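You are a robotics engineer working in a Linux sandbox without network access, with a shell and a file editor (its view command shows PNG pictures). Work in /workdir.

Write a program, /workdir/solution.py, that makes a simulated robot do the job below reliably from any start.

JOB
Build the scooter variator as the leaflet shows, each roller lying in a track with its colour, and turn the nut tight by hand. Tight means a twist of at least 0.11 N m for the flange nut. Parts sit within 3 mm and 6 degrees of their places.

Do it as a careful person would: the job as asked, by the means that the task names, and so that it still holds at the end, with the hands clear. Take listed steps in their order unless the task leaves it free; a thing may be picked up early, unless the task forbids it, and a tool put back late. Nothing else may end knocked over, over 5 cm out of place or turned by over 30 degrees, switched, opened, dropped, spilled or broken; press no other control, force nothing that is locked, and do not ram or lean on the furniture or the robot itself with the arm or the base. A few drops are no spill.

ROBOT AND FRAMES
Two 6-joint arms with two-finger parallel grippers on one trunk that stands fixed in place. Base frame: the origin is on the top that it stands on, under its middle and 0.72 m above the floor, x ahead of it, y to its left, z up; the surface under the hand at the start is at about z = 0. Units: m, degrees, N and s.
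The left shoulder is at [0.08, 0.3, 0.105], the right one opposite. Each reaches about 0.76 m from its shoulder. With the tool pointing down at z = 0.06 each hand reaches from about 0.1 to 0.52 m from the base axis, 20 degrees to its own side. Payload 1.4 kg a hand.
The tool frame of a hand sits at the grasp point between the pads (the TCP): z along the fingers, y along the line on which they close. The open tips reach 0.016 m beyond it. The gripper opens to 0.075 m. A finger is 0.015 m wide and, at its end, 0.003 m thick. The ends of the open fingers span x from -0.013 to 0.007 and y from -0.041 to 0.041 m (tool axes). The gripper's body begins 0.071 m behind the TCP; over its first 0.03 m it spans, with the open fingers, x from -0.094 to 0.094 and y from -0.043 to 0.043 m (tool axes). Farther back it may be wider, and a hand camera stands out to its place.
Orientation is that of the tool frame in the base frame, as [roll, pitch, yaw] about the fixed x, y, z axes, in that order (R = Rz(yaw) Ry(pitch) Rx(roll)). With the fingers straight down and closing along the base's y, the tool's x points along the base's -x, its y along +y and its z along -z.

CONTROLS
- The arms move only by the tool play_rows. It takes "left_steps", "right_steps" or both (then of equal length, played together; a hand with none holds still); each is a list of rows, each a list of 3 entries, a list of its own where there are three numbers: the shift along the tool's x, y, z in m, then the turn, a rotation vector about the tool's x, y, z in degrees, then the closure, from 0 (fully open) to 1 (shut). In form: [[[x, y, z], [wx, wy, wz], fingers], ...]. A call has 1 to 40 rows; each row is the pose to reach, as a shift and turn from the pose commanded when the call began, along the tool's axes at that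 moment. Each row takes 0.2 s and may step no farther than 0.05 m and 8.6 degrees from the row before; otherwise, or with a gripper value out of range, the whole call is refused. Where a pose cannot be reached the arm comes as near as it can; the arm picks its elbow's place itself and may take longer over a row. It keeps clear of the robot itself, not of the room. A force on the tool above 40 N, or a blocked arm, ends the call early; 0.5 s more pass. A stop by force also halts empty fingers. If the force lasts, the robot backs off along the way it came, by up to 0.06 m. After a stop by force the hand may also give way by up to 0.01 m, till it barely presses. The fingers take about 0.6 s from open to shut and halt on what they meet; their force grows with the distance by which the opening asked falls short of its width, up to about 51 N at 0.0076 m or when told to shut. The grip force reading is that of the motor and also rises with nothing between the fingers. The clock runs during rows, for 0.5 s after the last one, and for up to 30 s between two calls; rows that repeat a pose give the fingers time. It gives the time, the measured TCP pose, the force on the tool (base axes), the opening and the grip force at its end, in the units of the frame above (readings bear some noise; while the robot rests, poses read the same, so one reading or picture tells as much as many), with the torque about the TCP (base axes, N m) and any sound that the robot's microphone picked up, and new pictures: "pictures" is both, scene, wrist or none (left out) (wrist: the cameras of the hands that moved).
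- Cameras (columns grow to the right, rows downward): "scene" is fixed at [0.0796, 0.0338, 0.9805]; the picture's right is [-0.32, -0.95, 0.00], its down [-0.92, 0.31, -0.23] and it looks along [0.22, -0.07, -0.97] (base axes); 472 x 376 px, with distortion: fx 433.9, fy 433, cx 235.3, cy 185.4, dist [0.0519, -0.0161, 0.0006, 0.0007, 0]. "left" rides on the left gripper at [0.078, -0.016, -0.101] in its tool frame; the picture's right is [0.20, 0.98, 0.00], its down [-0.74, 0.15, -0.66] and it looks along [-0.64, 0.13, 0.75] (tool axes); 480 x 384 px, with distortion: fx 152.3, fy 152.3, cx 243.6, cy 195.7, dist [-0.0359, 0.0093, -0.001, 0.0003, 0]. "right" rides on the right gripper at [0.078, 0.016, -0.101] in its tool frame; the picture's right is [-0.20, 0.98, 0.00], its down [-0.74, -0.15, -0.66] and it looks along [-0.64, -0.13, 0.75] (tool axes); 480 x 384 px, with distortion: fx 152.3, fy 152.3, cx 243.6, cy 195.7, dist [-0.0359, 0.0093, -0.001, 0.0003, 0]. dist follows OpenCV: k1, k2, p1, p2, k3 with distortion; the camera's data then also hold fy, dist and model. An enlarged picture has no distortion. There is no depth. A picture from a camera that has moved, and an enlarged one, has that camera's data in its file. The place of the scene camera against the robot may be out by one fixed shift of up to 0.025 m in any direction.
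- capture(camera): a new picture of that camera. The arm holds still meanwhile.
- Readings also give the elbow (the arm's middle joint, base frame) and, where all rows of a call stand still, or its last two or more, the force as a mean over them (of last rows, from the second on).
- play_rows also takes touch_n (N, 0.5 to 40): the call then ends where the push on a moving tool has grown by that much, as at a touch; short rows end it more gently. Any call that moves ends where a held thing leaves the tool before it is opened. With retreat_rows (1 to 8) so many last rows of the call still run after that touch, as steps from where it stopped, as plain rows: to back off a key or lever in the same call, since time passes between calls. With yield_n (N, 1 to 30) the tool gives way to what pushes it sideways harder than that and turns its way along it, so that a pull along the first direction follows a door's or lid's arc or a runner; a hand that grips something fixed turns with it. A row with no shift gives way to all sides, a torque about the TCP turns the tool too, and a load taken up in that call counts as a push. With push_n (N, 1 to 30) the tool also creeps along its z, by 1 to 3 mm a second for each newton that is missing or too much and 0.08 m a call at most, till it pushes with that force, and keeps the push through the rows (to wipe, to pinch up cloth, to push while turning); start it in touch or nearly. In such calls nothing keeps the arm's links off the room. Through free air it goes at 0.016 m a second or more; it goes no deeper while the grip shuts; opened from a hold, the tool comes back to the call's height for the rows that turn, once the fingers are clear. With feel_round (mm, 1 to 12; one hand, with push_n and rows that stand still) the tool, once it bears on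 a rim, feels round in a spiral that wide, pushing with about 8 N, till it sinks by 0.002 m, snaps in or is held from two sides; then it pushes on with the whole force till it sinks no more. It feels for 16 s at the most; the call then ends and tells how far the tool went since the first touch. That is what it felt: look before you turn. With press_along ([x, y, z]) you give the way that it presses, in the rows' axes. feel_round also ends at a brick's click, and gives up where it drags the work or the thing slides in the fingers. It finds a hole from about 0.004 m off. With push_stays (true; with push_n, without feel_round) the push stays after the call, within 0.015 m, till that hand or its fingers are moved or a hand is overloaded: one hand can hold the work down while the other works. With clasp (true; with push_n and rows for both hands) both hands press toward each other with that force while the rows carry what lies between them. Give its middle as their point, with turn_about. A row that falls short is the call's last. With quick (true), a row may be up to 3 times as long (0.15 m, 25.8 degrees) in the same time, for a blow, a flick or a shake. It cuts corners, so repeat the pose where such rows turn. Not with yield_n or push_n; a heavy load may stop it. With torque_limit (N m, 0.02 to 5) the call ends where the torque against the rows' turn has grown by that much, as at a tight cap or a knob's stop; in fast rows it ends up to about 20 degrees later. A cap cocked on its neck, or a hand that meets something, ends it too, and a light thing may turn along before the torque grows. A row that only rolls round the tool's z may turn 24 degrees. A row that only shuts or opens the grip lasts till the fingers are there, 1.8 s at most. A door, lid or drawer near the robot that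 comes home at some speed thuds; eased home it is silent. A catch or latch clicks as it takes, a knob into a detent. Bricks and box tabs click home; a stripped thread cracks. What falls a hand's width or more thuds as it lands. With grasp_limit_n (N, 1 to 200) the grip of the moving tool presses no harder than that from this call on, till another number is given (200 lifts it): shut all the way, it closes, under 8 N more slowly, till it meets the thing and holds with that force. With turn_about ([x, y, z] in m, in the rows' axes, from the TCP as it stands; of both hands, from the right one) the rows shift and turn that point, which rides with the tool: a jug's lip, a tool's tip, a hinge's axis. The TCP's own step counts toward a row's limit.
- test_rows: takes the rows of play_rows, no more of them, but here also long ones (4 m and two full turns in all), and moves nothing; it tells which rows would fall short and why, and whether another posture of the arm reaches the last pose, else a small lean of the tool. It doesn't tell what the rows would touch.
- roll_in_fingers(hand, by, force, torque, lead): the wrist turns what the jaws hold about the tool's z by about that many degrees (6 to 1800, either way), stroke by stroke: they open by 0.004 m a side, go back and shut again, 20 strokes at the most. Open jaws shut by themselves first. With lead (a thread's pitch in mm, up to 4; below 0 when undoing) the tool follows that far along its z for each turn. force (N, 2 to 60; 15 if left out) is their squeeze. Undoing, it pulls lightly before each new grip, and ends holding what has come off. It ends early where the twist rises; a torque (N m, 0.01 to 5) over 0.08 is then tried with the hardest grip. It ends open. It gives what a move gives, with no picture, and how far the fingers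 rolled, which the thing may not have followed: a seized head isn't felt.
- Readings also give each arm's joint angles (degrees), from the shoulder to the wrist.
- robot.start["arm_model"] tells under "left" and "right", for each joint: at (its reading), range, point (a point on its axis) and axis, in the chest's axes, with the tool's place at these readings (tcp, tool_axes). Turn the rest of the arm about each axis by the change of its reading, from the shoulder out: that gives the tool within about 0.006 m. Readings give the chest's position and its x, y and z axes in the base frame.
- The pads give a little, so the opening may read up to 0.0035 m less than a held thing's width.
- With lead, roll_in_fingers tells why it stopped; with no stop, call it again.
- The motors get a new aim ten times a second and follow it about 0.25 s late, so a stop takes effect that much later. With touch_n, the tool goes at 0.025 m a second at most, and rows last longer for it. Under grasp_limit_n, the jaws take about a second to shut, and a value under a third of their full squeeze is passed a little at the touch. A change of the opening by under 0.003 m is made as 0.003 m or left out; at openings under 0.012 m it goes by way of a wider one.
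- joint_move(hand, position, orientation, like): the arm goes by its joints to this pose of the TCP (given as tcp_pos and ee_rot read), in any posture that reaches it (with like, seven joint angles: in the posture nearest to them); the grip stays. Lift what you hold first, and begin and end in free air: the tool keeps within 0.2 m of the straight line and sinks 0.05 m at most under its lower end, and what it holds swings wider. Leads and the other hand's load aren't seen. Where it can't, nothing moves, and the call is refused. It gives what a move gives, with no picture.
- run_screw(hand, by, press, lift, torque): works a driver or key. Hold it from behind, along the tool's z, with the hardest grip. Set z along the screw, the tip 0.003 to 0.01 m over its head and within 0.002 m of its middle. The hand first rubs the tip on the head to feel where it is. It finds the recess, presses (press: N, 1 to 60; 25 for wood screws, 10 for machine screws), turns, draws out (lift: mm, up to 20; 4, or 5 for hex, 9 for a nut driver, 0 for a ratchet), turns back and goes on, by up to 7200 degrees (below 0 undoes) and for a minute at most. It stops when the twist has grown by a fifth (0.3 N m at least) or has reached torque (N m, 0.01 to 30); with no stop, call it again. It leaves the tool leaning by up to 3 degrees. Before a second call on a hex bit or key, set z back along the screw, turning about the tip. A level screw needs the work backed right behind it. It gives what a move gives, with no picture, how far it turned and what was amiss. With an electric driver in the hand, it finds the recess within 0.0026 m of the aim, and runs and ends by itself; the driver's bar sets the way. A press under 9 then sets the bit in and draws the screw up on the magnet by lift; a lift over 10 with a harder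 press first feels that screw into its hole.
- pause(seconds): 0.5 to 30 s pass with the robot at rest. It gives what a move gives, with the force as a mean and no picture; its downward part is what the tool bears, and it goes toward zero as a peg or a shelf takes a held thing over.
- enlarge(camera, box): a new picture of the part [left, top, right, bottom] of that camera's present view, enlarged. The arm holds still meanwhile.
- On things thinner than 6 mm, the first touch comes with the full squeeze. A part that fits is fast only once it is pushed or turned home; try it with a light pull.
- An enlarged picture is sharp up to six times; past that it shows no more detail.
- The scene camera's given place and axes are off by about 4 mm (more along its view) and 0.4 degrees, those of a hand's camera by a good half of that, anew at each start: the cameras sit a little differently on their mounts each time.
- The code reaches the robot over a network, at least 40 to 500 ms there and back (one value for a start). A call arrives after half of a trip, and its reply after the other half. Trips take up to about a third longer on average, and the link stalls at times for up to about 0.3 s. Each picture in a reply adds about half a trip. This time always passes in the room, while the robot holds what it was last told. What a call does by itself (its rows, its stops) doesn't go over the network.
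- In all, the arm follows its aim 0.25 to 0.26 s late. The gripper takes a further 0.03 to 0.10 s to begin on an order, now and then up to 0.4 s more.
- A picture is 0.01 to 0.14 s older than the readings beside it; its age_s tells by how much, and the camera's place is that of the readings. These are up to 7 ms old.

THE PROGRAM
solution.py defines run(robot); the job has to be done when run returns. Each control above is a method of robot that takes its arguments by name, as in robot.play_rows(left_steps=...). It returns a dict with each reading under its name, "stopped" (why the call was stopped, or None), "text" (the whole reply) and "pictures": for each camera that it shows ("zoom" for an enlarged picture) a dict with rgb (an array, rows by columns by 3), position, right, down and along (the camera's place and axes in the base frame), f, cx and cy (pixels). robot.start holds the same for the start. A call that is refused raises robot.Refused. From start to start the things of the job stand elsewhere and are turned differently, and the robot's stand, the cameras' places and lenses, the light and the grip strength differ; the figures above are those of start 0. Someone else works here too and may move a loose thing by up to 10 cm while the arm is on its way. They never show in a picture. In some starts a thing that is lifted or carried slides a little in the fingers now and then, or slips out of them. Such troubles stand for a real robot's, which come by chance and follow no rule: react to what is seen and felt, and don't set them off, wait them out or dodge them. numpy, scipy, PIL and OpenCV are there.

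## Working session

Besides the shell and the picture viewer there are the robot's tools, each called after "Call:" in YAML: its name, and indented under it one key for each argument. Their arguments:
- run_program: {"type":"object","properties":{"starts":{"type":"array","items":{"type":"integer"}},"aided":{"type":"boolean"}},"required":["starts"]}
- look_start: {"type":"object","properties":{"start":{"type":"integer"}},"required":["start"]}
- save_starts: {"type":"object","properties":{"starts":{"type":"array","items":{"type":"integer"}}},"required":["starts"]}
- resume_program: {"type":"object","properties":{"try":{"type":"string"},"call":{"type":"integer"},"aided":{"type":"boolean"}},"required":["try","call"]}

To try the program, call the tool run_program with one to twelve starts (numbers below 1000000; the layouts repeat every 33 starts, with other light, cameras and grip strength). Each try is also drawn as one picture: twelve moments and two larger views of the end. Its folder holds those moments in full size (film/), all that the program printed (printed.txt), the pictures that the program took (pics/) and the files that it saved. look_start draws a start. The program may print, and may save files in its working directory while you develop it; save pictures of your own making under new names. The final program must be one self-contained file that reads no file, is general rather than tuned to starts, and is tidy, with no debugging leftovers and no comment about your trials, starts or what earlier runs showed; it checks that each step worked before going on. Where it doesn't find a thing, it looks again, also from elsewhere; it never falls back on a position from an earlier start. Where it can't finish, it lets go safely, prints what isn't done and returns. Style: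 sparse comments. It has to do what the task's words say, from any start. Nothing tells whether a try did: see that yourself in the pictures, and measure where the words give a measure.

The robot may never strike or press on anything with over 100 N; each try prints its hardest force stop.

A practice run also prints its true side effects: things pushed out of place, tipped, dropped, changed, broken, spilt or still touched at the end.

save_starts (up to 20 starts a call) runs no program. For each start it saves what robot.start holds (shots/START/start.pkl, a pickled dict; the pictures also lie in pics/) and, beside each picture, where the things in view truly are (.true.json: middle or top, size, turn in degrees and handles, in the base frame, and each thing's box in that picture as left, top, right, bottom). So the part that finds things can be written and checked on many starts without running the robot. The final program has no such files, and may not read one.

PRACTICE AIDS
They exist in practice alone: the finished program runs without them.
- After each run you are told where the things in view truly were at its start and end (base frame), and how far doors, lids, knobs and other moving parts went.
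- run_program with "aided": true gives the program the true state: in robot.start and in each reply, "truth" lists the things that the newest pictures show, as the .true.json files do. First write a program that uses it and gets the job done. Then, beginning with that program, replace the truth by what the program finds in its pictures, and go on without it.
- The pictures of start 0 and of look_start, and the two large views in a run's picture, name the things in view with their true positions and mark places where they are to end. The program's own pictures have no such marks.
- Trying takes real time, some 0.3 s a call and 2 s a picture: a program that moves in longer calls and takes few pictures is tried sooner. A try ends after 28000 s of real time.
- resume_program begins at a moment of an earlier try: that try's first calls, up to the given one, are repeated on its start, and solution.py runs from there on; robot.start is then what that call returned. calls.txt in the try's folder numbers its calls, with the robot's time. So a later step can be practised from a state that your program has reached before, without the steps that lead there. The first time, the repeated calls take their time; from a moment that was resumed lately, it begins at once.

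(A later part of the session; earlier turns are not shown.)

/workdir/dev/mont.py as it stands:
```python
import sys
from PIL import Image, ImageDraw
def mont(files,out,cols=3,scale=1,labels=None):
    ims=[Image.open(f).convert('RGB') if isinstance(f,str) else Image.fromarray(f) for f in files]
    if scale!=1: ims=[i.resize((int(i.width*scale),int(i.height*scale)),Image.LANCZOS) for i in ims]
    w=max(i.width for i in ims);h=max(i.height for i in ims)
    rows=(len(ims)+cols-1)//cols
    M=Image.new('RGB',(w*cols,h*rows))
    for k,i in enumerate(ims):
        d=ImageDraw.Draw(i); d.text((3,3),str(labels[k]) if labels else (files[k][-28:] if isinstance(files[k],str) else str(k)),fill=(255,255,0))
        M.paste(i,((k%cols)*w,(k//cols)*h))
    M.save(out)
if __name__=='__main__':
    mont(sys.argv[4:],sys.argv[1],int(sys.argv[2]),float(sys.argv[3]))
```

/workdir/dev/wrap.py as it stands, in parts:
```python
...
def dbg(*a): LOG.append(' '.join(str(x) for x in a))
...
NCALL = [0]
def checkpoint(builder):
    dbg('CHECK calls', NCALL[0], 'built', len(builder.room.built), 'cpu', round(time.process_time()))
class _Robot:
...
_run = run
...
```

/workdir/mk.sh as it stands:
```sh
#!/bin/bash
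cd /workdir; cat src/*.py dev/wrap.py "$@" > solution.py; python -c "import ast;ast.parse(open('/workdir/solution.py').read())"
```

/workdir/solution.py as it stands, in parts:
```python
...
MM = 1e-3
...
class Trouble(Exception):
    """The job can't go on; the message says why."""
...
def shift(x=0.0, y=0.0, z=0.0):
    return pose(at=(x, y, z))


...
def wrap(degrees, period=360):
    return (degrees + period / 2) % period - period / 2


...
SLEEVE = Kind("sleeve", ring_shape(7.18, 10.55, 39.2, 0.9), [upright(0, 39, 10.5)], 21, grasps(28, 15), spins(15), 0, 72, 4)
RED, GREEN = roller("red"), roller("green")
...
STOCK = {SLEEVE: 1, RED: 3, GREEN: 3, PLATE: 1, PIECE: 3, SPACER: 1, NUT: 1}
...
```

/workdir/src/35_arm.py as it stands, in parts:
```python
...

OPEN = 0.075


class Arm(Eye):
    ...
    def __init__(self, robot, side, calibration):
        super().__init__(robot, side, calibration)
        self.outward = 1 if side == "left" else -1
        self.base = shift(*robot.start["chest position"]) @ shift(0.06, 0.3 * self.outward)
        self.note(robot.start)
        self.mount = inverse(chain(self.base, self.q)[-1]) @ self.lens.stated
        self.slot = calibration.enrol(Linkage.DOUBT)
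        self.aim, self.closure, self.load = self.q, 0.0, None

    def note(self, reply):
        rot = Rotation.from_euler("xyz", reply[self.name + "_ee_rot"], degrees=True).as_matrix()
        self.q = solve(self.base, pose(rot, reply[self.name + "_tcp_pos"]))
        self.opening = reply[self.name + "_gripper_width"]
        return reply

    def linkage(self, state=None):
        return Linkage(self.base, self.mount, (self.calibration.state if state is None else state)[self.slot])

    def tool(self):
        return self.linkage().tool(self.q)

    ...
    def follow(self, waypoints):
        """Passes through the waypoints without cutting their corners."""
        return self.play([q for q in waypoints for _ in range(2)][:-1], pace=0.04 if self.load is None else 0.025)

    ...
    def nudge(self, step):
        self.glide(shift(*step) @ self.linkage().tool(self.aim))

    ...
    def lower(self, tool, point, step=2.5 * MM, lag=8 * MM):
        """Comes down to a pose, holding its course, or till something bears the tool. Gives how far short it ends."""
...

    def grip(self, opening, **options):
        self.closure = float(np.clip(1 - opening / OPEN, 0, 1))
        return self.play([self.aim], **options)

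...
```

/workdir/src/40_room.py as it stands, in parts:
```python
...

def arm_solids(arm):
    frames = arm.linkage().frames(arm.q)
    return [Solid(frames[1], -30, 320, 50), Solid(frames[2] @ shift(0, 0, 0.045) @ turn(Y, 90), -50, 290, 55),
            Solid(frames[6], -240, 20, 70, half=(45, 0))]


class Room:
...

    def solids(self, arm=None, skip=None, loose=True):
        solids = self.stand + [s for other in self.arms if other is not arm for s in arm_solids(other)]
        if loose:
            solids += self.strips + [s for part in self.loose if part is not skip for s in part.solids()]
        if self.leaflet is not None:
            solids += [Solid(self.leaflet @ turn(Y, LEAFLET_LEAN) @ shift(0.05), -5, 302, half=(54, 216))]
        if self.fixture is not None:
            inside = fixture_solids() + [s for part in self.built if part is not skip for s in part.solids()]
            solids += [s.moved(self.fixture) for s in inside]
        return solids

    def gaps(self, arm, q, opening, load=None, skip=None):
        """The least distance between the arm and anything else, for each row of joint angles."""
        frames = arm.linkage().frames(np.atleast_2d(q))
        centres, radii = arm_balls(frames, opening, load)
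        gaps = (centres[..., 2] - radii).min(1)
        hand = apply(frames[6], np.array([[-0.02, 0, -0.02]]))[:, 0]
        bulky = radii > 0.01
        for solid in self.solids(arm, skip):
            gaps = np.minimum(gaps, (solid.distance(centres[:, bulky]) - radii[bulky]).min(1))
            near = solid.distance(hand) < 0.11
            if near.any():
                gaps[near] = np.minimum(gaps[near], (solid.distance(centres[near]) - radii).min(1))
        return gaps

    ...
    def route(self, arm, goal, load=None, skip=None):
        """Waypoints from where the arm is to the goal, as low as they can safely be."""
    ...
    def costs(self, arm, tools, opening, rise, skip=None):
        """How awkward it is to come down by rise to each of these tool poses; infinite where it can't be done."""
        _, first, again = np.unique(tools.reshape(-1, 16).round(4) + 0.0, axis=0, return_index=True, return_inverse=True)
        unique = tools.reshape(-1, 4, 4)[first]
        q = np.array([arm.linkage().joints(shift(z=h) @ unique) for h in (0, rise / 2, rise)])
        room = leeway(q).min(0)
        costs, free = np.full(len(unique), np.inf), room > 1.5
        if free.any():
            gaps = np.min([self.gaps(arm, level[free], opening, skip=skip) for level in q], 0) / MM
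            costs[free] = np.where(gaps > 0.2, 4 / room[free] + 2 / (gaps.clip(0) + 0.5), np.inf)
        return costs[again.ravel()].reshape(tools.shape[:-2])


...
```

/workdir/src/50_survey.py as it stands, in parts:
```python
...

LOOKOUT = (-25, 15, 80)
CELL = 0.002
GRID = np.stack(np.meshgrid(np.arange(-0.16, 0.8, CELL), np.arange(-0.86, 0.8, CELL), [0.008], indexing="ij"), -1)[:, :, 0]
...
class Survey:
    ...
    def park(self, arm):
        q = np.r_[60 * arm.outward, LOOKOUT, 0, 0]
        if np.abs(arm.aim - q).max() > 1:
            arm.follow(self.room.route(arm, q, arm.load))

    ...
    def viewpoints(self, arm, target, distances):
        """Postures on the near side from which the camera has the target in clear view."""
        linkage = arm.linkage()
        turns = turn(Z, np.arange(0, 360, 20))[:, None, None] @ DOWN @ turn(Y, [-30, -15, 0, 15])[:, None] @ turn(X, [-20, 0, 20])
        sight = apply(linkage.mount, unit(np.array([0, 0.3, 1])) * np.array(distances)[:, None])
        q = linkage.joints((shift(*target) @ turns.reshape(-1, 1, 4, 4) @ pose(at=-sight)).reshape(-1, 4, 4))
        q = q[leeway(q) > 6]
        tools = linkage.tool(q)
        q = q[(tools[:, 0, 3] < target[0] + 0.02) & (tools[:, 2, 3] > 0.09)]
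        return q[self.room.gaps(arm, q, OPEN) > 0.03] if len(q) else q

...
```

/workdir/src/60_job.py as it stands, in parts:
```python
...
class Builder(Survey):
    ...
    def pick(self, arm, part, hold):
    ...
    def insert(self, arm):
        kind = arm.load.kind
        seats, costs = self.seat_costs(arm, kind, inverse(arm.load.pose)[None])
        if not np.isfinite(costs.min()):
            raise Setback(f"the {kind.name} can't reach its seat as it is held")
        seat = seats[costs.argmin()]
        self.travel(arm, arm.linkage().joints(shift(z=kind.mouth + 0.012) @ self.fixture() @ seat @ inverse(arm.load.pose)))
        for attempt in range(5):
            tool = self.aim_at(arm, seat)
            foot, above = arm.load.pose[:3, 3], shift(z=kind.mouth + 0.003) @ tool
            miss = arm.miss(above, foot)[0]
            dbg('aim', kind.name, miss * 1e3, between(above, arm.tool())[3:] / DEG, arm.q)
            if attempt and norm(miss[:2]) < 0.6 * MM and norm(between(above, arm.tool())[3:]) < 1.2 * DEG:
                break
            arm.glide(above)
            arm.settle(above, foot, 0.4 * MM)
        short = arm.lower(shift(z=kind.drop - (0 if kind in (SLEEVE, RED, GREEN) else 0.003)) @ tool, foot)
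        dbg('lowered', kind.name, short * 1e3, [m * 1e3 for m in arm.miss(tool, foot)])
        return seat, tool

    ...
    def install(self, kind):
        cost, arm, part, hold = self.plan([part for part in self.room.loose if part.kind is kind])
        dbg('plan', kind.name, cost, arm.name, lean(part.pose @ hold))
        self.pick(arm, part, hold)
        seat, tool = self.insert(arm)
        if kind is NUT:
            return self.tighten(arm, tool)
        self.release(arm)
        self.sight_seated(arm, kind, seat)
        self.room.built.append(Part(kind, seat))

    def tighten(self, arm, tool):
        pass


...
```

View /workdir/runs/014_start0/film.png

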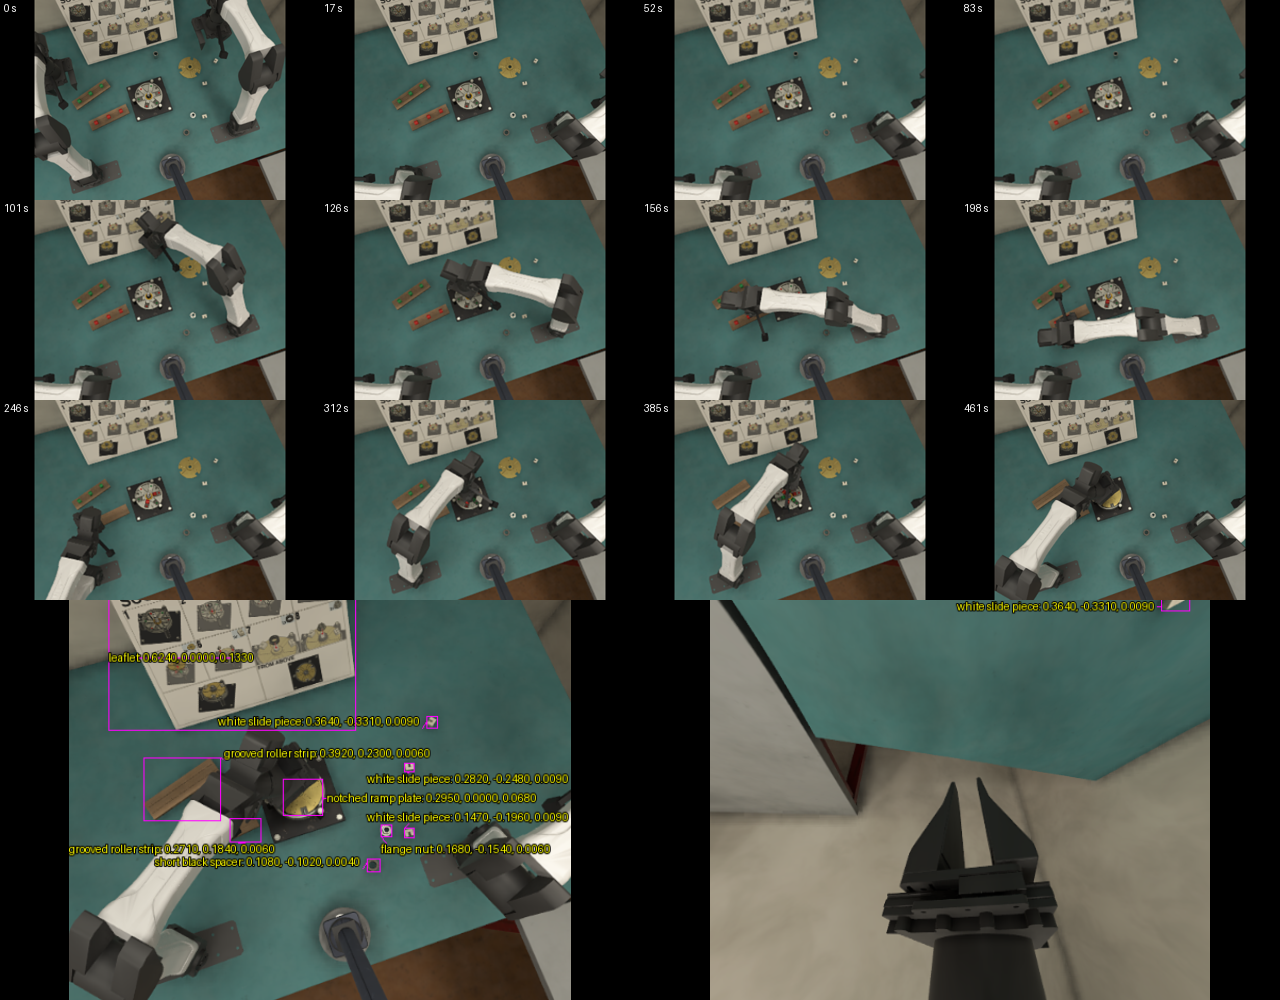

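```bash
cd /workdir && grep -v '^fit' runs/014_start0/log.txt | cut -c1-200 | sed -n 100,115p; grep -n -B3 '^load' runs/014_start0/log.txt | cut -c1-110 | sed -n 1,42p
```

```text
pick ramp plate left short -1.1380809177431936 [ 0.48  0.1   1.09  0.11 -0.02 -0.05]
gripped 0.0267 [ 0.29 -0.17  1.48  0.07 -0.31  0.03]
load ramp plate 0.73 [-1.61 -1.55 -0.37  0.14 -0.06  0.3 ]
load ramp plate 0.7 [-1.6  -1.54 -0.38  0.15 -0.08  0.43]
aim ramp plate [ 4.27 -3.96 -1.92] [ 0.12  1.75 -0.66] [-44.2   -0.72  21.19  36.39  20.54  23.45]
load ramp plate 0.72 [-1.57 -1.46 -0.34  0.1   0.12  0.44]
aim ramp plate [-0.14  0.04  0.14] [ 0.37  1.44 -0.64] [-44.08   0.58  20.35  35.98  20.85  23.72]
load ramp plate 0.69 [-1.52 -1.42 -0.3   0.03  0.22  0.36]
aim ramp plate [-0.03 -0.42  0.44] [ 0.42  1.25 -0.56] [-44.05   0.43  20.63  35.75  20.9   23.71]
load ramp plate 0.69 [-1.45 -1.35 -0.26 -0.03  0.33  0.29]
aim ramp plate [ 0.21 -0.51  0.99] [ 0.49  1.21 -0.51] [-44.21   0.49  20.66  35.71  20.74  23.68]
load ramp plate 0.7 [-1.46 -1.34 -0.25 -0.11  0.4   0.45]
aim ramp plate [-0.09 -0.24  0.12] [ 0.35  1.4  -0.65] [-44.34   0.74  20.06  36.33  20.6   23.73]
lowered ramp plate 15.369560874282346 [array([ -0.5 ,   0.54, -12.37]), array([-2.13,  3.58, -3.24])]
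seated ramp plate 0.7 [ 0.05  0.23 -0.06  0.16 -0.05  0.07] [-0.17  0.16 61.94]
CHECK calls 472 built 8 cpu 62
81-fit 76 sleeve share 0.81 n 135 moved [ 2.03  1.23 -2.37 -0.1  -0.34  0.02]
82-fit 77 sleeve share 0.81 n 134 moved [ 2.08  1.25 -2.43 -0.11 -0.3   0.01]
83-fit 78 sleeve share 0.54 n 90 moved [ 1.18  0.98 -0.66  1.79 -4.34  0.05]
84:load sleeve 0.81 [ 2.03  1.23 -2.37 -0.1  -0.34  0.02]
85-fit 79 sleeve share 0.80 n 133 moved [ 2.12  1.32 -2.46 -0.02 -0.26  0.01]
86-fit 80 sleeve share 0.80 n 133 moved [ 0.15  0.12 -0.16  0.05  0.13 -0.  ]
87-fit 81 sleeve share 0.56 n 93 moved [ 0.82  0.37 -1.92 -1.9   4.62 -0.04]
88:load sleeve 0.8 [ 2.12  1.32 -2.46 -0.02 -0.26  0.01]
--
91-fit 83 sleeve share 0.77 n 127 moved [ 2.22  1.36 -2.47  0.04 -0.27  0.01]
92-fit 84 sleeve share 0.77 n 126 moved [ 0.17  0.07 -0.08  0.04  0.04 -0.  ]
93-fit 85 sleeve share 0.57 n 94 moved [ 1.    0.45 -2.01 -1.87  4.62 -0.04]
94:load sleeve 0.77 [ 2.22  1.36 -2.47  0.04 -0.27  0.01]
--
97-fit 87 sleeve share 0.78 n 128 moved [ 2.21  1.35 -2.39 -0.02 -0.32  0.01]
98-fit 88 sleeve share 0.78 n 128 moved [ 0.04  0.01  0.01 -0.08 -0.01  0.  ]
99-fit 89 sleeve share 0.58 n 95 moved [ 0.81  0.36 -1.86 -1.96  4.55 -0.03]
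100:load sleeve 0.78 [ 2.21  1.35 -2.39 -0.02 -0.32  0.01]
--
117-fit 99 red roller share 0.82 n 36 moved [ 1.27  0.11 -1.21 -0.32  0.21 -0.54]
118-fit 100 red roller share 0.79 n 33 moved [ 1.39  0.08 -1.3  -0.33  0.2  -0.49]
119-fit 101 red roller share 0.79 n 33 moved [ 1.39  0.09 -1.3  -0.33  0.2  -0.49]
120:load red roller 0.82 [ 1.27  0.11 -1.21 -0.32  0.21 -0.54]
121-fit 102 red roller share 0.75 n 27 moved [ 1.81 -0.06 -1.58 -0.98  0.28 -0.52]
122-fit 103 red roller share 0.71 n 25 moved [ 0.72 -0.29 -0.49 -0.98  0.1  -0.42]
123-fit 104 red roller share 0.71 n 25 moved [ 0.72 -0.28 -0.49 -0.99  0.09 -0.43]
124:load red roller 0.75 [ 1.81 -0.06 -1.58 -0.98  0.28 -0.52]
--
127-fit 106 red roller share 0.81 n 35 moved [ 1.1   0.04 -1.03  1.15  0.18 -1.06]
128-fit 107 red roller share 0.82 n 33 moved [-0.58  0.01  0.45  1.71 -0.08 -1.  ]
129-fit 108 red roller share 0.82 n 33 moved [-0.59  0.01  0.45  1.71 -0.08 -1.  ]
130:load red roller 0.81 [ 1.1   0.04 -1.03  1.15  0.18 -1.06]
--
133-fit 110 red roller share 0.81 n 30 moved [ 1.5  -0.05 -1.3   0.96  0.23 -1.16]
134-fit 111 red roller share 0.78 n 28 moved [ 0.55 -0.14 -0.37  0.14  0.07 -0.23]
135-fit 112 red roller share 0.78 n 28 moved [ 0.55 -0.14 -0.37  0.14  0.07 -0.24]
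136:load red roller 0.81 [ 1.5  -0.05 -1.3   0.96  0.23 -1.16]
--
153-fit 122 red roller share 0.65 n 35 moved [-0.32  0.03 -2.6   0.01  0.04 -0.16]
154-fit 123 red roller share 0.63 n 33 moved [-0.38  0.05 -2.85  0.1   0.09 -0.13]
155-fit 124 red roller share 0.63 n 33 moved [-0.38  0.05 -2.85  0.1   0.09 -0.13]
156:load red roller 0.65 [-0.32  0.03 -2.6   0.01  0.04 -0.16]
```

```bash
cd /workdir && grep -n 'plate share' runs/014_start0/log.txt | cut -c1-50 | tail -22 | head -8; cd runs/014_start0/fits; python /workdir/dev/mont.py /workdir/view/z.png 3 0.9 076.jpg 082.jpg 099.jpg 122.jpg 105.jpg $(ls | tail -5 | head -1)
```

```text
340:fit 240 ramp plate share 0.36 n 159 moved [-0.
343:fit 241 ramp plate share 0.73 n 256 moved [-1.
344:fit 242 ramp plate share 0.73 n 258 moved [-1.
345:fit 243 ramp plate share 0.30 n 19 moved [  1.
347:fit 244 ramp plate share 0.70 n 247 moved [-1.
348:fit 245 ramp plate share 0.69 n 245 moved [-0.
349:fit 246 ramp plate share 0.36 n 119 moved [ -8
353:fit 248 ramp plate share 0.72 n 256 moved [-1.
```

View /workdir/view/z.png

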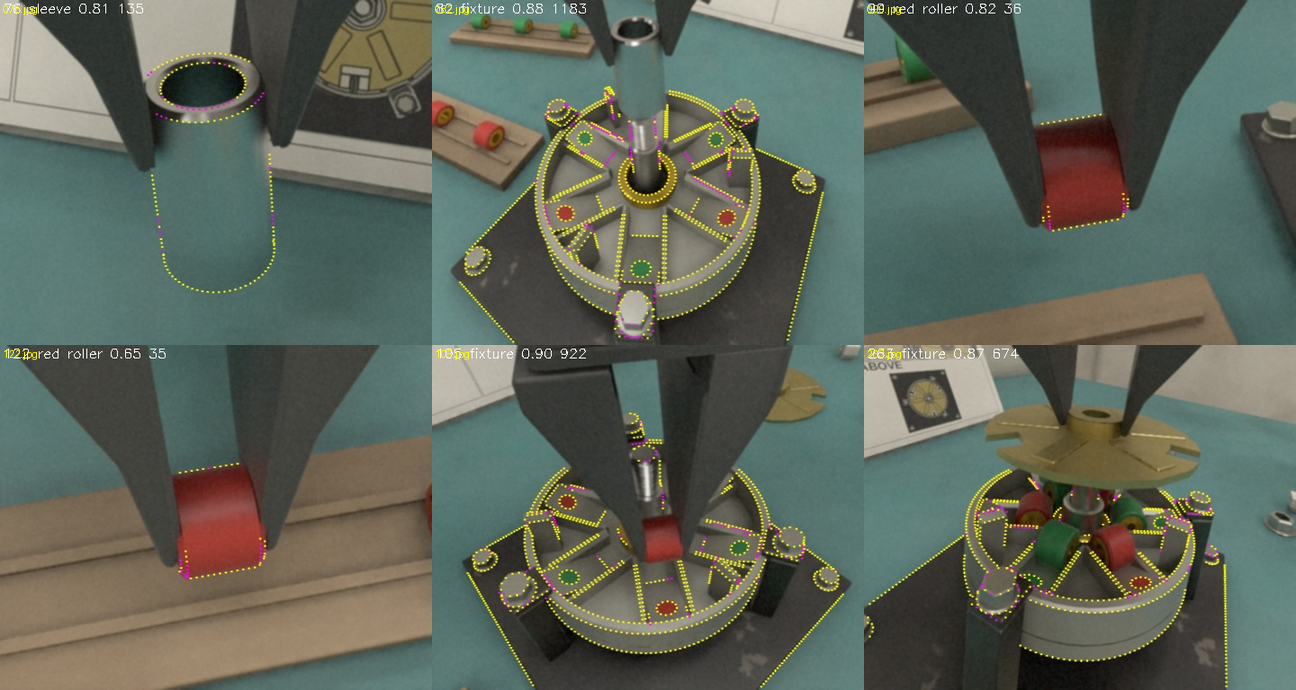

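```bash
cd /workdir && python - <<'EOF'
s=open('/workdir/src/40_room.py').read()
s=s.replace('''def arm_solids(arm):
    frames = arm.linkage().frames(arm.q)
''','''def arm_solids(arm, parked):
    frames = arm.linkage().frames(arm.rest if parked else arm.q)
''')
s=s.replace('''    def solids(self, arm=None, skip=None, loose=True):
        solids = self.stand + [s for other in self.arms if other is not arm for s in arm_solids(other)]''','''    def solids(self, arm=None, skip=None, loose=True, parked=False):
        solids = self.stand + [s for other in self.arms if other is not arm for s in arm_solids(other, parked)]''')
s=s.replace("def gaps(self, arm, q, opening, load=None, skip=None):","def gaps(self, arm, q, opening, load=None, skip=None, parked=False):")
s=s.replace("for solid in self.solids(arm, skip):","for solid in self.solids(arm, skip, parked=parked):")
s=s.replace("self.gaps(arm, level[free], opening, skip=skip)","self.gaps(arm, level[free], opening, skip=skip, parked=True)")
open('/workdir/src/40_room.py','w').write(s)
s=open('/workdir/src/50_survey.py').read()
s=s.replace('''        q = np.r_[60 * arm.outward, LOOKOUT, 0, 0]
        if np.abs(arm.aim - q).max() > 1:
            arm.follow(self.room.route(arm, q, arm.load))''','''        if np.abs(arm.aim - arm.rest).max() > 1:
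            arm.follow(self.room.route(arm, arm.rest, arm.load))''')
s=s.replace("LOOKOUT = (-25, 15, 80)\n","")
s=s.replace("self.room.gaps(arm, q, OPEN) > 0.03","self.room.gaps(arm, q, OPEN, parked=True) > 0.03")
open('/workdir/src/50_survey.py','w').write(s)
s=open('/workdir/src/35_arm.py').read()
s=s.replace("OPEN = 0.075\n","OPEN = 0.075\nLOOKOUT = (-25, 15, 80)\n")
s=s.replace('''        self.note(robot.start)
''','''        self.rest = np.r_[60 * self.outward, LOOKOUT, 0, 0]
        self.note(robot.start)
''')
s=s.replace('''    def grip(self, opening, **options):''','''    def press(self, tool, point, lag):
        """Goes down along a guide, giving way sideways, till it is there or trails its aim by lag. Gives how far short it ends."""
        for _ in range(60):
            miss, aimed = self.miss(tool, point)
            trail = aimed[2] - miss[2]
            if miss[2] > -0.4 * MM or trail > lag:
                break
            down = np.clip(0.7 * miss[2], -5 * MM, -1.5 * MM)
            self.nudge([*(aimed - 0.7 * miss)[:2], down])
        return -miss[2]

    def grip(self, opening, **options):''')
open('/workdir/src/35_arm.py','w').write(s)

s=open('/workdir/src/60_job.py').read()
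s=s.replace('''        short = arm.lower(shift(z=kind.drop - (0 if kind in (SLEEVE, RED, GREEN) else 0.003)) @ tool, foot)
''','''        short = arm.lower(shift(z=max(kind.drop, kind.mouth - 0.006)) @ tool, foot)
        dbg('entered', kind.name, short * 1e3, [m * 1e3 for m in arm.miss(tool, foot)])
        short = arm.press(shift(z=kind.drop - (0 if kind in (SLEEVE, RED, GREEN) else 0.003)) @ tool, foot, 0.018)
''')
s=s.replace('''        self.pick(arm, part, hold)
        seat, tool''','''        if not np.isfinite(cost):
            raise Trouble("no plan")
        self.pick(arm, part, hold)
        checkpoint(self)
        seat, tool''')
s=s.replace('''    def tighten(self, arm, tool):
        pass
''','''    def tighten(self, arm, tool):
        self.tool = tool
''')
open('/workdir/src/60_job.py','w').write(s)

s=open('/workdir/dev/wrap.py').read()
s=s.replace('''def checkpoint(builder):
''','''class _P(pickle.Pickler):
    def persistent_id(self, o):
        if isinstance(o, _Robot): return 'robot'
        if isinstance(o, Kind): return o.name
        if isinstance(o, (Chart, Picture)) and getattr(o, 'keep', 0) == 0 and isinstance(o, Chart): return 'none'
    def reducer_override(self, o):
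        if type(o).__name__ in globals() and type(o) is globals()[type(o).__name__] and hasattr(o, '__dict__') and not isinstance(o, (type, Rotation)):
            d = {k: v for k, v in o.__dict__.items() if k not in ('wide', 'channels', 'rgb', 'slopes')}
            return dict, ({'__cls': type(o).__name__},), None, None, iter(d.items())
        return NotImplemented
def restore(blob, robot):
    import io
    class U(pickle.Unpickler):
        def persistent_load(self, n): return robot if n == 'robot' else None if n == 'none' else next(k for k in STOCK if k.name == n)
    memo = {}
    def back(o):
        if isinstance(o, dict) and '__cls' in o:
            if id(o) not in memo:
                memo[id(o)] = n = object.__new__(globals()[o['__cls']]); n.__dict__.update({k: back(v) for k, v in o.items() if k != '__cls'})
            return memo[id(o)]
        if isinstance(o, (list, tuple)):
            if id(o) not in memo: memo[id(o)] = type(o)(back(v) for v in o)
            return memo[id(o)]
        return o
    raw = U(io.BytesIO(blob)).load()
    return back(raw)
def checkpoint(builder):
    os.makedirs('ck', exist_ok=True)
    with open(f'ck/{NCALL[0]}.pkl', 'wb') as f: _P(f).dump(builder)
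''')
open('/workdir/dev/wrap.py','w').write(s)
EOF
cat > mkr.sh <<'EOF'
#!/bin/bash
# mkr.sh RUN CALL exp.py : exp.py defines go(B, robot)
cd /workdir; (cat src/*.py dev/wrap.py $3; echo; echo "import base64,zlib"; python -c "
import base64,zlib;print('BLOB=zlib.decompress(base64.b64decode(%r))'%base64.b64encode(zlib.compress(open('runs/$1/ck/$2.pkl','rb').read())))"
echo "def _run(robot): NCALL[0]=$2; go(restore(BLOB,robot),robot)") > solution.py; python -c "import ast;ast.parse(open('/workdir/solution.py').read())"; ls -la solution.py
EOF
chmod +x mkr.sh; ./mk.sh; cat > /tmp/t.py <<'EOF'
import os,pickle; os.makedirs('/tmp/w',exist_ok=True); os.chdir('/tmp/w')
import runpy; G=runpy.run_path('/workdir/solution.py')
class R: Refused=Exception; start=pickle.load(open('/workdir/shots/0/start.pkl','rb'))
r=G['_Robot'](R()); B=G['Builder'](r); G['checkpoint'](B); blob=open('ck/0.pkl','rb').read(); C=G['restore'](blob,r); print(len(blob),C.arms[0].calibration is C.calibration,C.room.arms[0] is C.arms[0],C.arms[0].tool())
EOF
python /tmp/t.py
```

```text
31233 True True [[-1.   -0.   -0.03  0.4 ]
 [-0.    1.   -0.    0.3 ]
 [ 0.03 -0.   -1.    0.12]
 [ 0.    0.    0.    1.  ]]
```

Call:
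run_program:
  starts: [0]

```text
start 0: the program crashed; ended at 409 s after 419 calls; force stops 0; side effects: va green3 is still touched; picture: runs/015_start0/film.png
truly, at the start (base frame, m): long steel sleeve middle [0.471, -0.087, 0.019], turned -13.0 degrees; red roller middle [0.264, 0.239, 0.019], turned -172.0 degrees; red roller middle [0.271, 0.184, 0.019], turned -172.0 degrees; red roller middle [0.279, 0.13, 0.019], turned -172.0 degrees; green roller middle [0.375, 0.282, 0.019], turned -161.0 degrees; green roller middle [0.392, 0.23, 0.019], turned -161.0 degrees; green roller middle [0.41, 0.178, 0.019], turned -161.0 degrees; notched ramp plate middle [0.375, -0.215, 0.006], turned -62.0 degrees; white slide piece middle [0.147, -0.196, 0.009], turned 174.0 degrees; white slide piece middle [0.282, -0.248, 0.009], turned -9.0 degrees; white slide piece middle [0.364, -0.331, 0.009], turned 41.0 degrees; short black spacer middle [0.108, -0.102, 0.004], turned -96.0 degrees; flange nut middle [0.168, -0.154, 0.006], turned -143.0 degrees; grooved roller strip middle [0.392, 0.23, 0.006], turned -71.0 degrees; grooved roller strip middle [0.271, 0.184, 0.006], turned -82.0 degrees; belt spray can middle [0.675, 0.5, 0.095], turned -65.0 degrees
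truly, at the end (base frame, m): long steel sleeve middle [0.295, 0.0, 0.043], turned 1.0 degrees; red roller middle [0.316, 0.012, 0.053], turned 29.0 degrees; red roller middle [0.274, 0.012, 0.053], turned 150.0 degrees; red roller middle [0.295, -0.024, 0.053], turned 90.0 degrees; green roller middle [0.274, -0.012, 0.053], turned -150.0 degrees; green roller middle [0.295, 0.025, 0.053], turned 89.0 degrees; green roller middle [0.325, -0.012, 0.061], turned 88.0 degrees; notched ramp plate middle [0.375, -0.215, 0.006], turned -62.0 degrees; white slide piece middle [0.147, -0.196, 0.009], turned 174.0 degrees; white slide piece middle [0.282, -0.248, 0.009], turned -9.0 degrees; white slide piece middle [0.364, -0.331, 0.009], turned 41.0 degrees; short black spacer middle [0.108, -0.102, 0.004], turned -96.0 degrees; flange nut middle [0.168, -0.154, 0.006], turned -143.0 degrees; grooved roller strip middle [0.271, 0.184, 0.006], turned -82.0 degrees; grooved roller strip middle [0.392, 0.23, 0.006], turned -71.0 degrees; leaflet middle [0.624, 0.0, 0.133], turned -90.0 degrees
Traceback (most recent call last):
  File "solution.py", line 1521, in run
    try: _run(_Robot(robot))
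         ~~~~^^^^^^^^^^^^^^^
  File "solution.py", line 1447, in run
    builder.install(kind)
    ~~~~~~~~~~~~~~~^^^^^^
  File "solution.py", line 1433, in install
    self.release(arm)
    ~~~~~~~~~~~~^^^^^
  File "solution.py", line 1408, in release
    arm.nudge(0.028 * Z)
    ~~~~~~~~~^^^^^^^^^^^
  File "solution.py", line 810, in nudge
    self.glide(shift(*step) @ self.linkage().tool(self.aim))
    ~~~~~~~~~~^^^^^^^^^^^^^^^^^^^^^^^^^^^^^^^^^^^^^^^^^^^^^^
  File "solution.py", line 806, in glide
    raise Setback(f"the {self.name} arm can't get there")
<run_path>.Setback: the left arm can't get there
```

```bash
cd /workdir && grep -v '^fit' runs/015_start0/log.txt | cut -c1-170 | grep -E '^(plan|entered|lowered|seated|CALL)' ; grep -v '^fit' runs/015_start0/log.txt | cut -c1-170 | grep -B22 Traceback; cd runs/015_start0/fits; python /workdir/dev/mont.py /workdir/view/z.png 3 0.9 $(ls | tail -12 | sed -n '1p;4p;5p;8p;9p;12p')
```

```text
plan sleeve 2.624002431781939 right 19.999999999999993
entered sleeve 0.16969083735976498 [array([ -0.76,   0.08, -66.17]), array([ -1.77,  -0.6 , -66.81])]
lowered sleeve -0.40266791368728794 [array([ 0.49, -1.14, -3.6 ]), array([ 0.28, -0.67, -1.58])]
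seated sleeve 0.8421052631578947 [ 0.06 -0.28 -1.43 -0.7   1.24  0.  ] [ 0.13 -0.26 21.57]
plan red roller 1.7280974443242012 left 0.0
entered red roller -1.0789310860258028 [array([ 0.39, -0.25, -2.92]), array([-0.09, -0.35, -2.88])]
lowered red roller -1.0789310860258028 [array([ 0.39, -0.25, -2.92]), array([-0.09, -0.35, -2.88])]
seated red roller 0.7819548872180451 [-1.03  0.2   1.28  0.16  0.    0.15] [20.65 12.16 53.28]
plan red roller 1.7984435204626799 left 0.0
entered red roller -1.2311869220636291 [array([-0.43, -0.58, -2.77]), array([-0.49,  1.04, -0.53])]
lowered red roller -1.2311869220636291 [array([-0.43, -0.58, -2.77]), array([-0.49,  1.04, -0.53])]
seated red roller 0.8596491228070176 [ 0.22 -0.29  1.36  0.38  0.   -0.45] [-21.61  12.14  53.36]
plan red roller 2.26494835609948 left 0.0
entered red roller -1.61578996707349 [array([-0.08, -0.23, -2.38]), array([ 1.19,  0.12, -2.92])]
lowered red roller -1.61578996707349 [array([-0.08, -0.23, -2.38]), array([ 1.19,  0.12, -2.92])]
seated red roller 0.7368421052631579 [-1.51  0.37  1.92  0.7   0.    0.37] [  0.37 -23.49  53.92]
plan green roller 1.761984403938809 left 0.0
entered green roller -0.004489980734989629 [array([-0.81, -0.55, -4.  ]), array([ 1.28, -0.1 , -3.71])]
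lowered green roller -0.004489980734989629 [array([-0.81, -0.55, -4.  ]), array([ 1.28, -0.1 , -3.71])]
seated green roller 0.6953125 [-2.24 -0.18  1.84  0.4  -0.    0.12] [-19.8  -11.22  53.84]
plan green roller 2.3819730000961137 left 0.0
entered green roller 0.37436808048275927 [array([ 0.5 , -0.39, -4.37]), array([-2.83,  4.32,  4.16])]
lowered green roller 0.37436808048275927 [array([ 0.5 , -0.39, -4.37]), array([-2.83,  4.32,  4.16])]
seated green roller 0.7272727272727273 [-0.6  -0.24  1.42  0.19  0.   -0.46] [-0.24 25.6  53.42]
plan green roller 2.7111306444479197 left 0.0
entered green roller 12.78828153809594 [array([  0.88,  -0.56, -16.79]), array([-11.39,  13.67,  28.1 ])]
lowered green roller 12.78828153809594 [array([  0.88,  -0.56, -16.79]), array([-11.39,  13.67,  28.1 ])]
lowered green roller 0.37436808048275927 [array([ 0.5 , -0.39, -4.37]), array([-2.83,  4.32,  4.16])]
seated green roller 0.7272727272727273 [-0.6  -0.24  1.42  0.19  0.   -0.46] [-0.24 25.6  53.42]
CHECK calls 360 built 6 cpu 48
plan green roller 2.7111306444479197 left 0.0
pick green roller left short -1.5639842693504804 [ 0.54 -0.21  1.56  0.17  0.04 -0.15]
gripped 0.013 [ 0.13 -0.24  1.74  0.27 -0.06 -0.16]
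load green roller 0.77 [ 0.68  0.17 -1.66  1.01  0.02  0.05]
CHECK calls 378 built 6 cpu 49
load green roller 0.74 [-0.35 -0.07 -0.64  0.44  0.02  0.1 ]
aim green roller [  0.66  -0.6  -11.53] [ 0.47 -0.   -0.08] [-46.9   42.12 -35.25  84.27   2.67 -17.71]
load green roller 0.62 [ 0.41  0.2  -1.58  0.4   0.02  1.27]
aim green roller [-1.62 -0.1  -0.87] [ 0.22 -0.01 -1.33] [-47.01  42.07 -32.83  81.89   2.36 -17.82]
SLID
load green roller 0.61 [ 0.  0.  0.  0. -0. -0.]
aim green roller [ 2.86  2.1  -2.43] [-0.97  0.   -1.35] [-47.27  42.21 -32.8   81.95   2.4  -16.87]
load green roller 0.52 [ 0.19  0.04 -0.33 -0.34 -0.1  -0.39]
aim green roller [1.52 1.54 1.74] [0.08 0.   0.32] [-46.7   42.1  -31.73  80.87   3.03 -15.22]
SLID
load green roller 0.52 [ 0.  0.  0. -0. -0. -0.]
aim green roller [ 4.41 -4.97 -7.46] [ 5.73 -0.27  2.33] [-46.38  42.18 -32.11  81.29   3.05 -14.99]
entered green roller 12.78828153809594 [array([  0.88,  -0.56, -16.79]), array([-11.39,  13.67,  28.1 ])]
lowered green roller 12.78828153809594 [array([  0.88,  -0.56, -16.79]), array([-11.39,  13.67,  28.1 ])]
Traceback (most recent call last):
```

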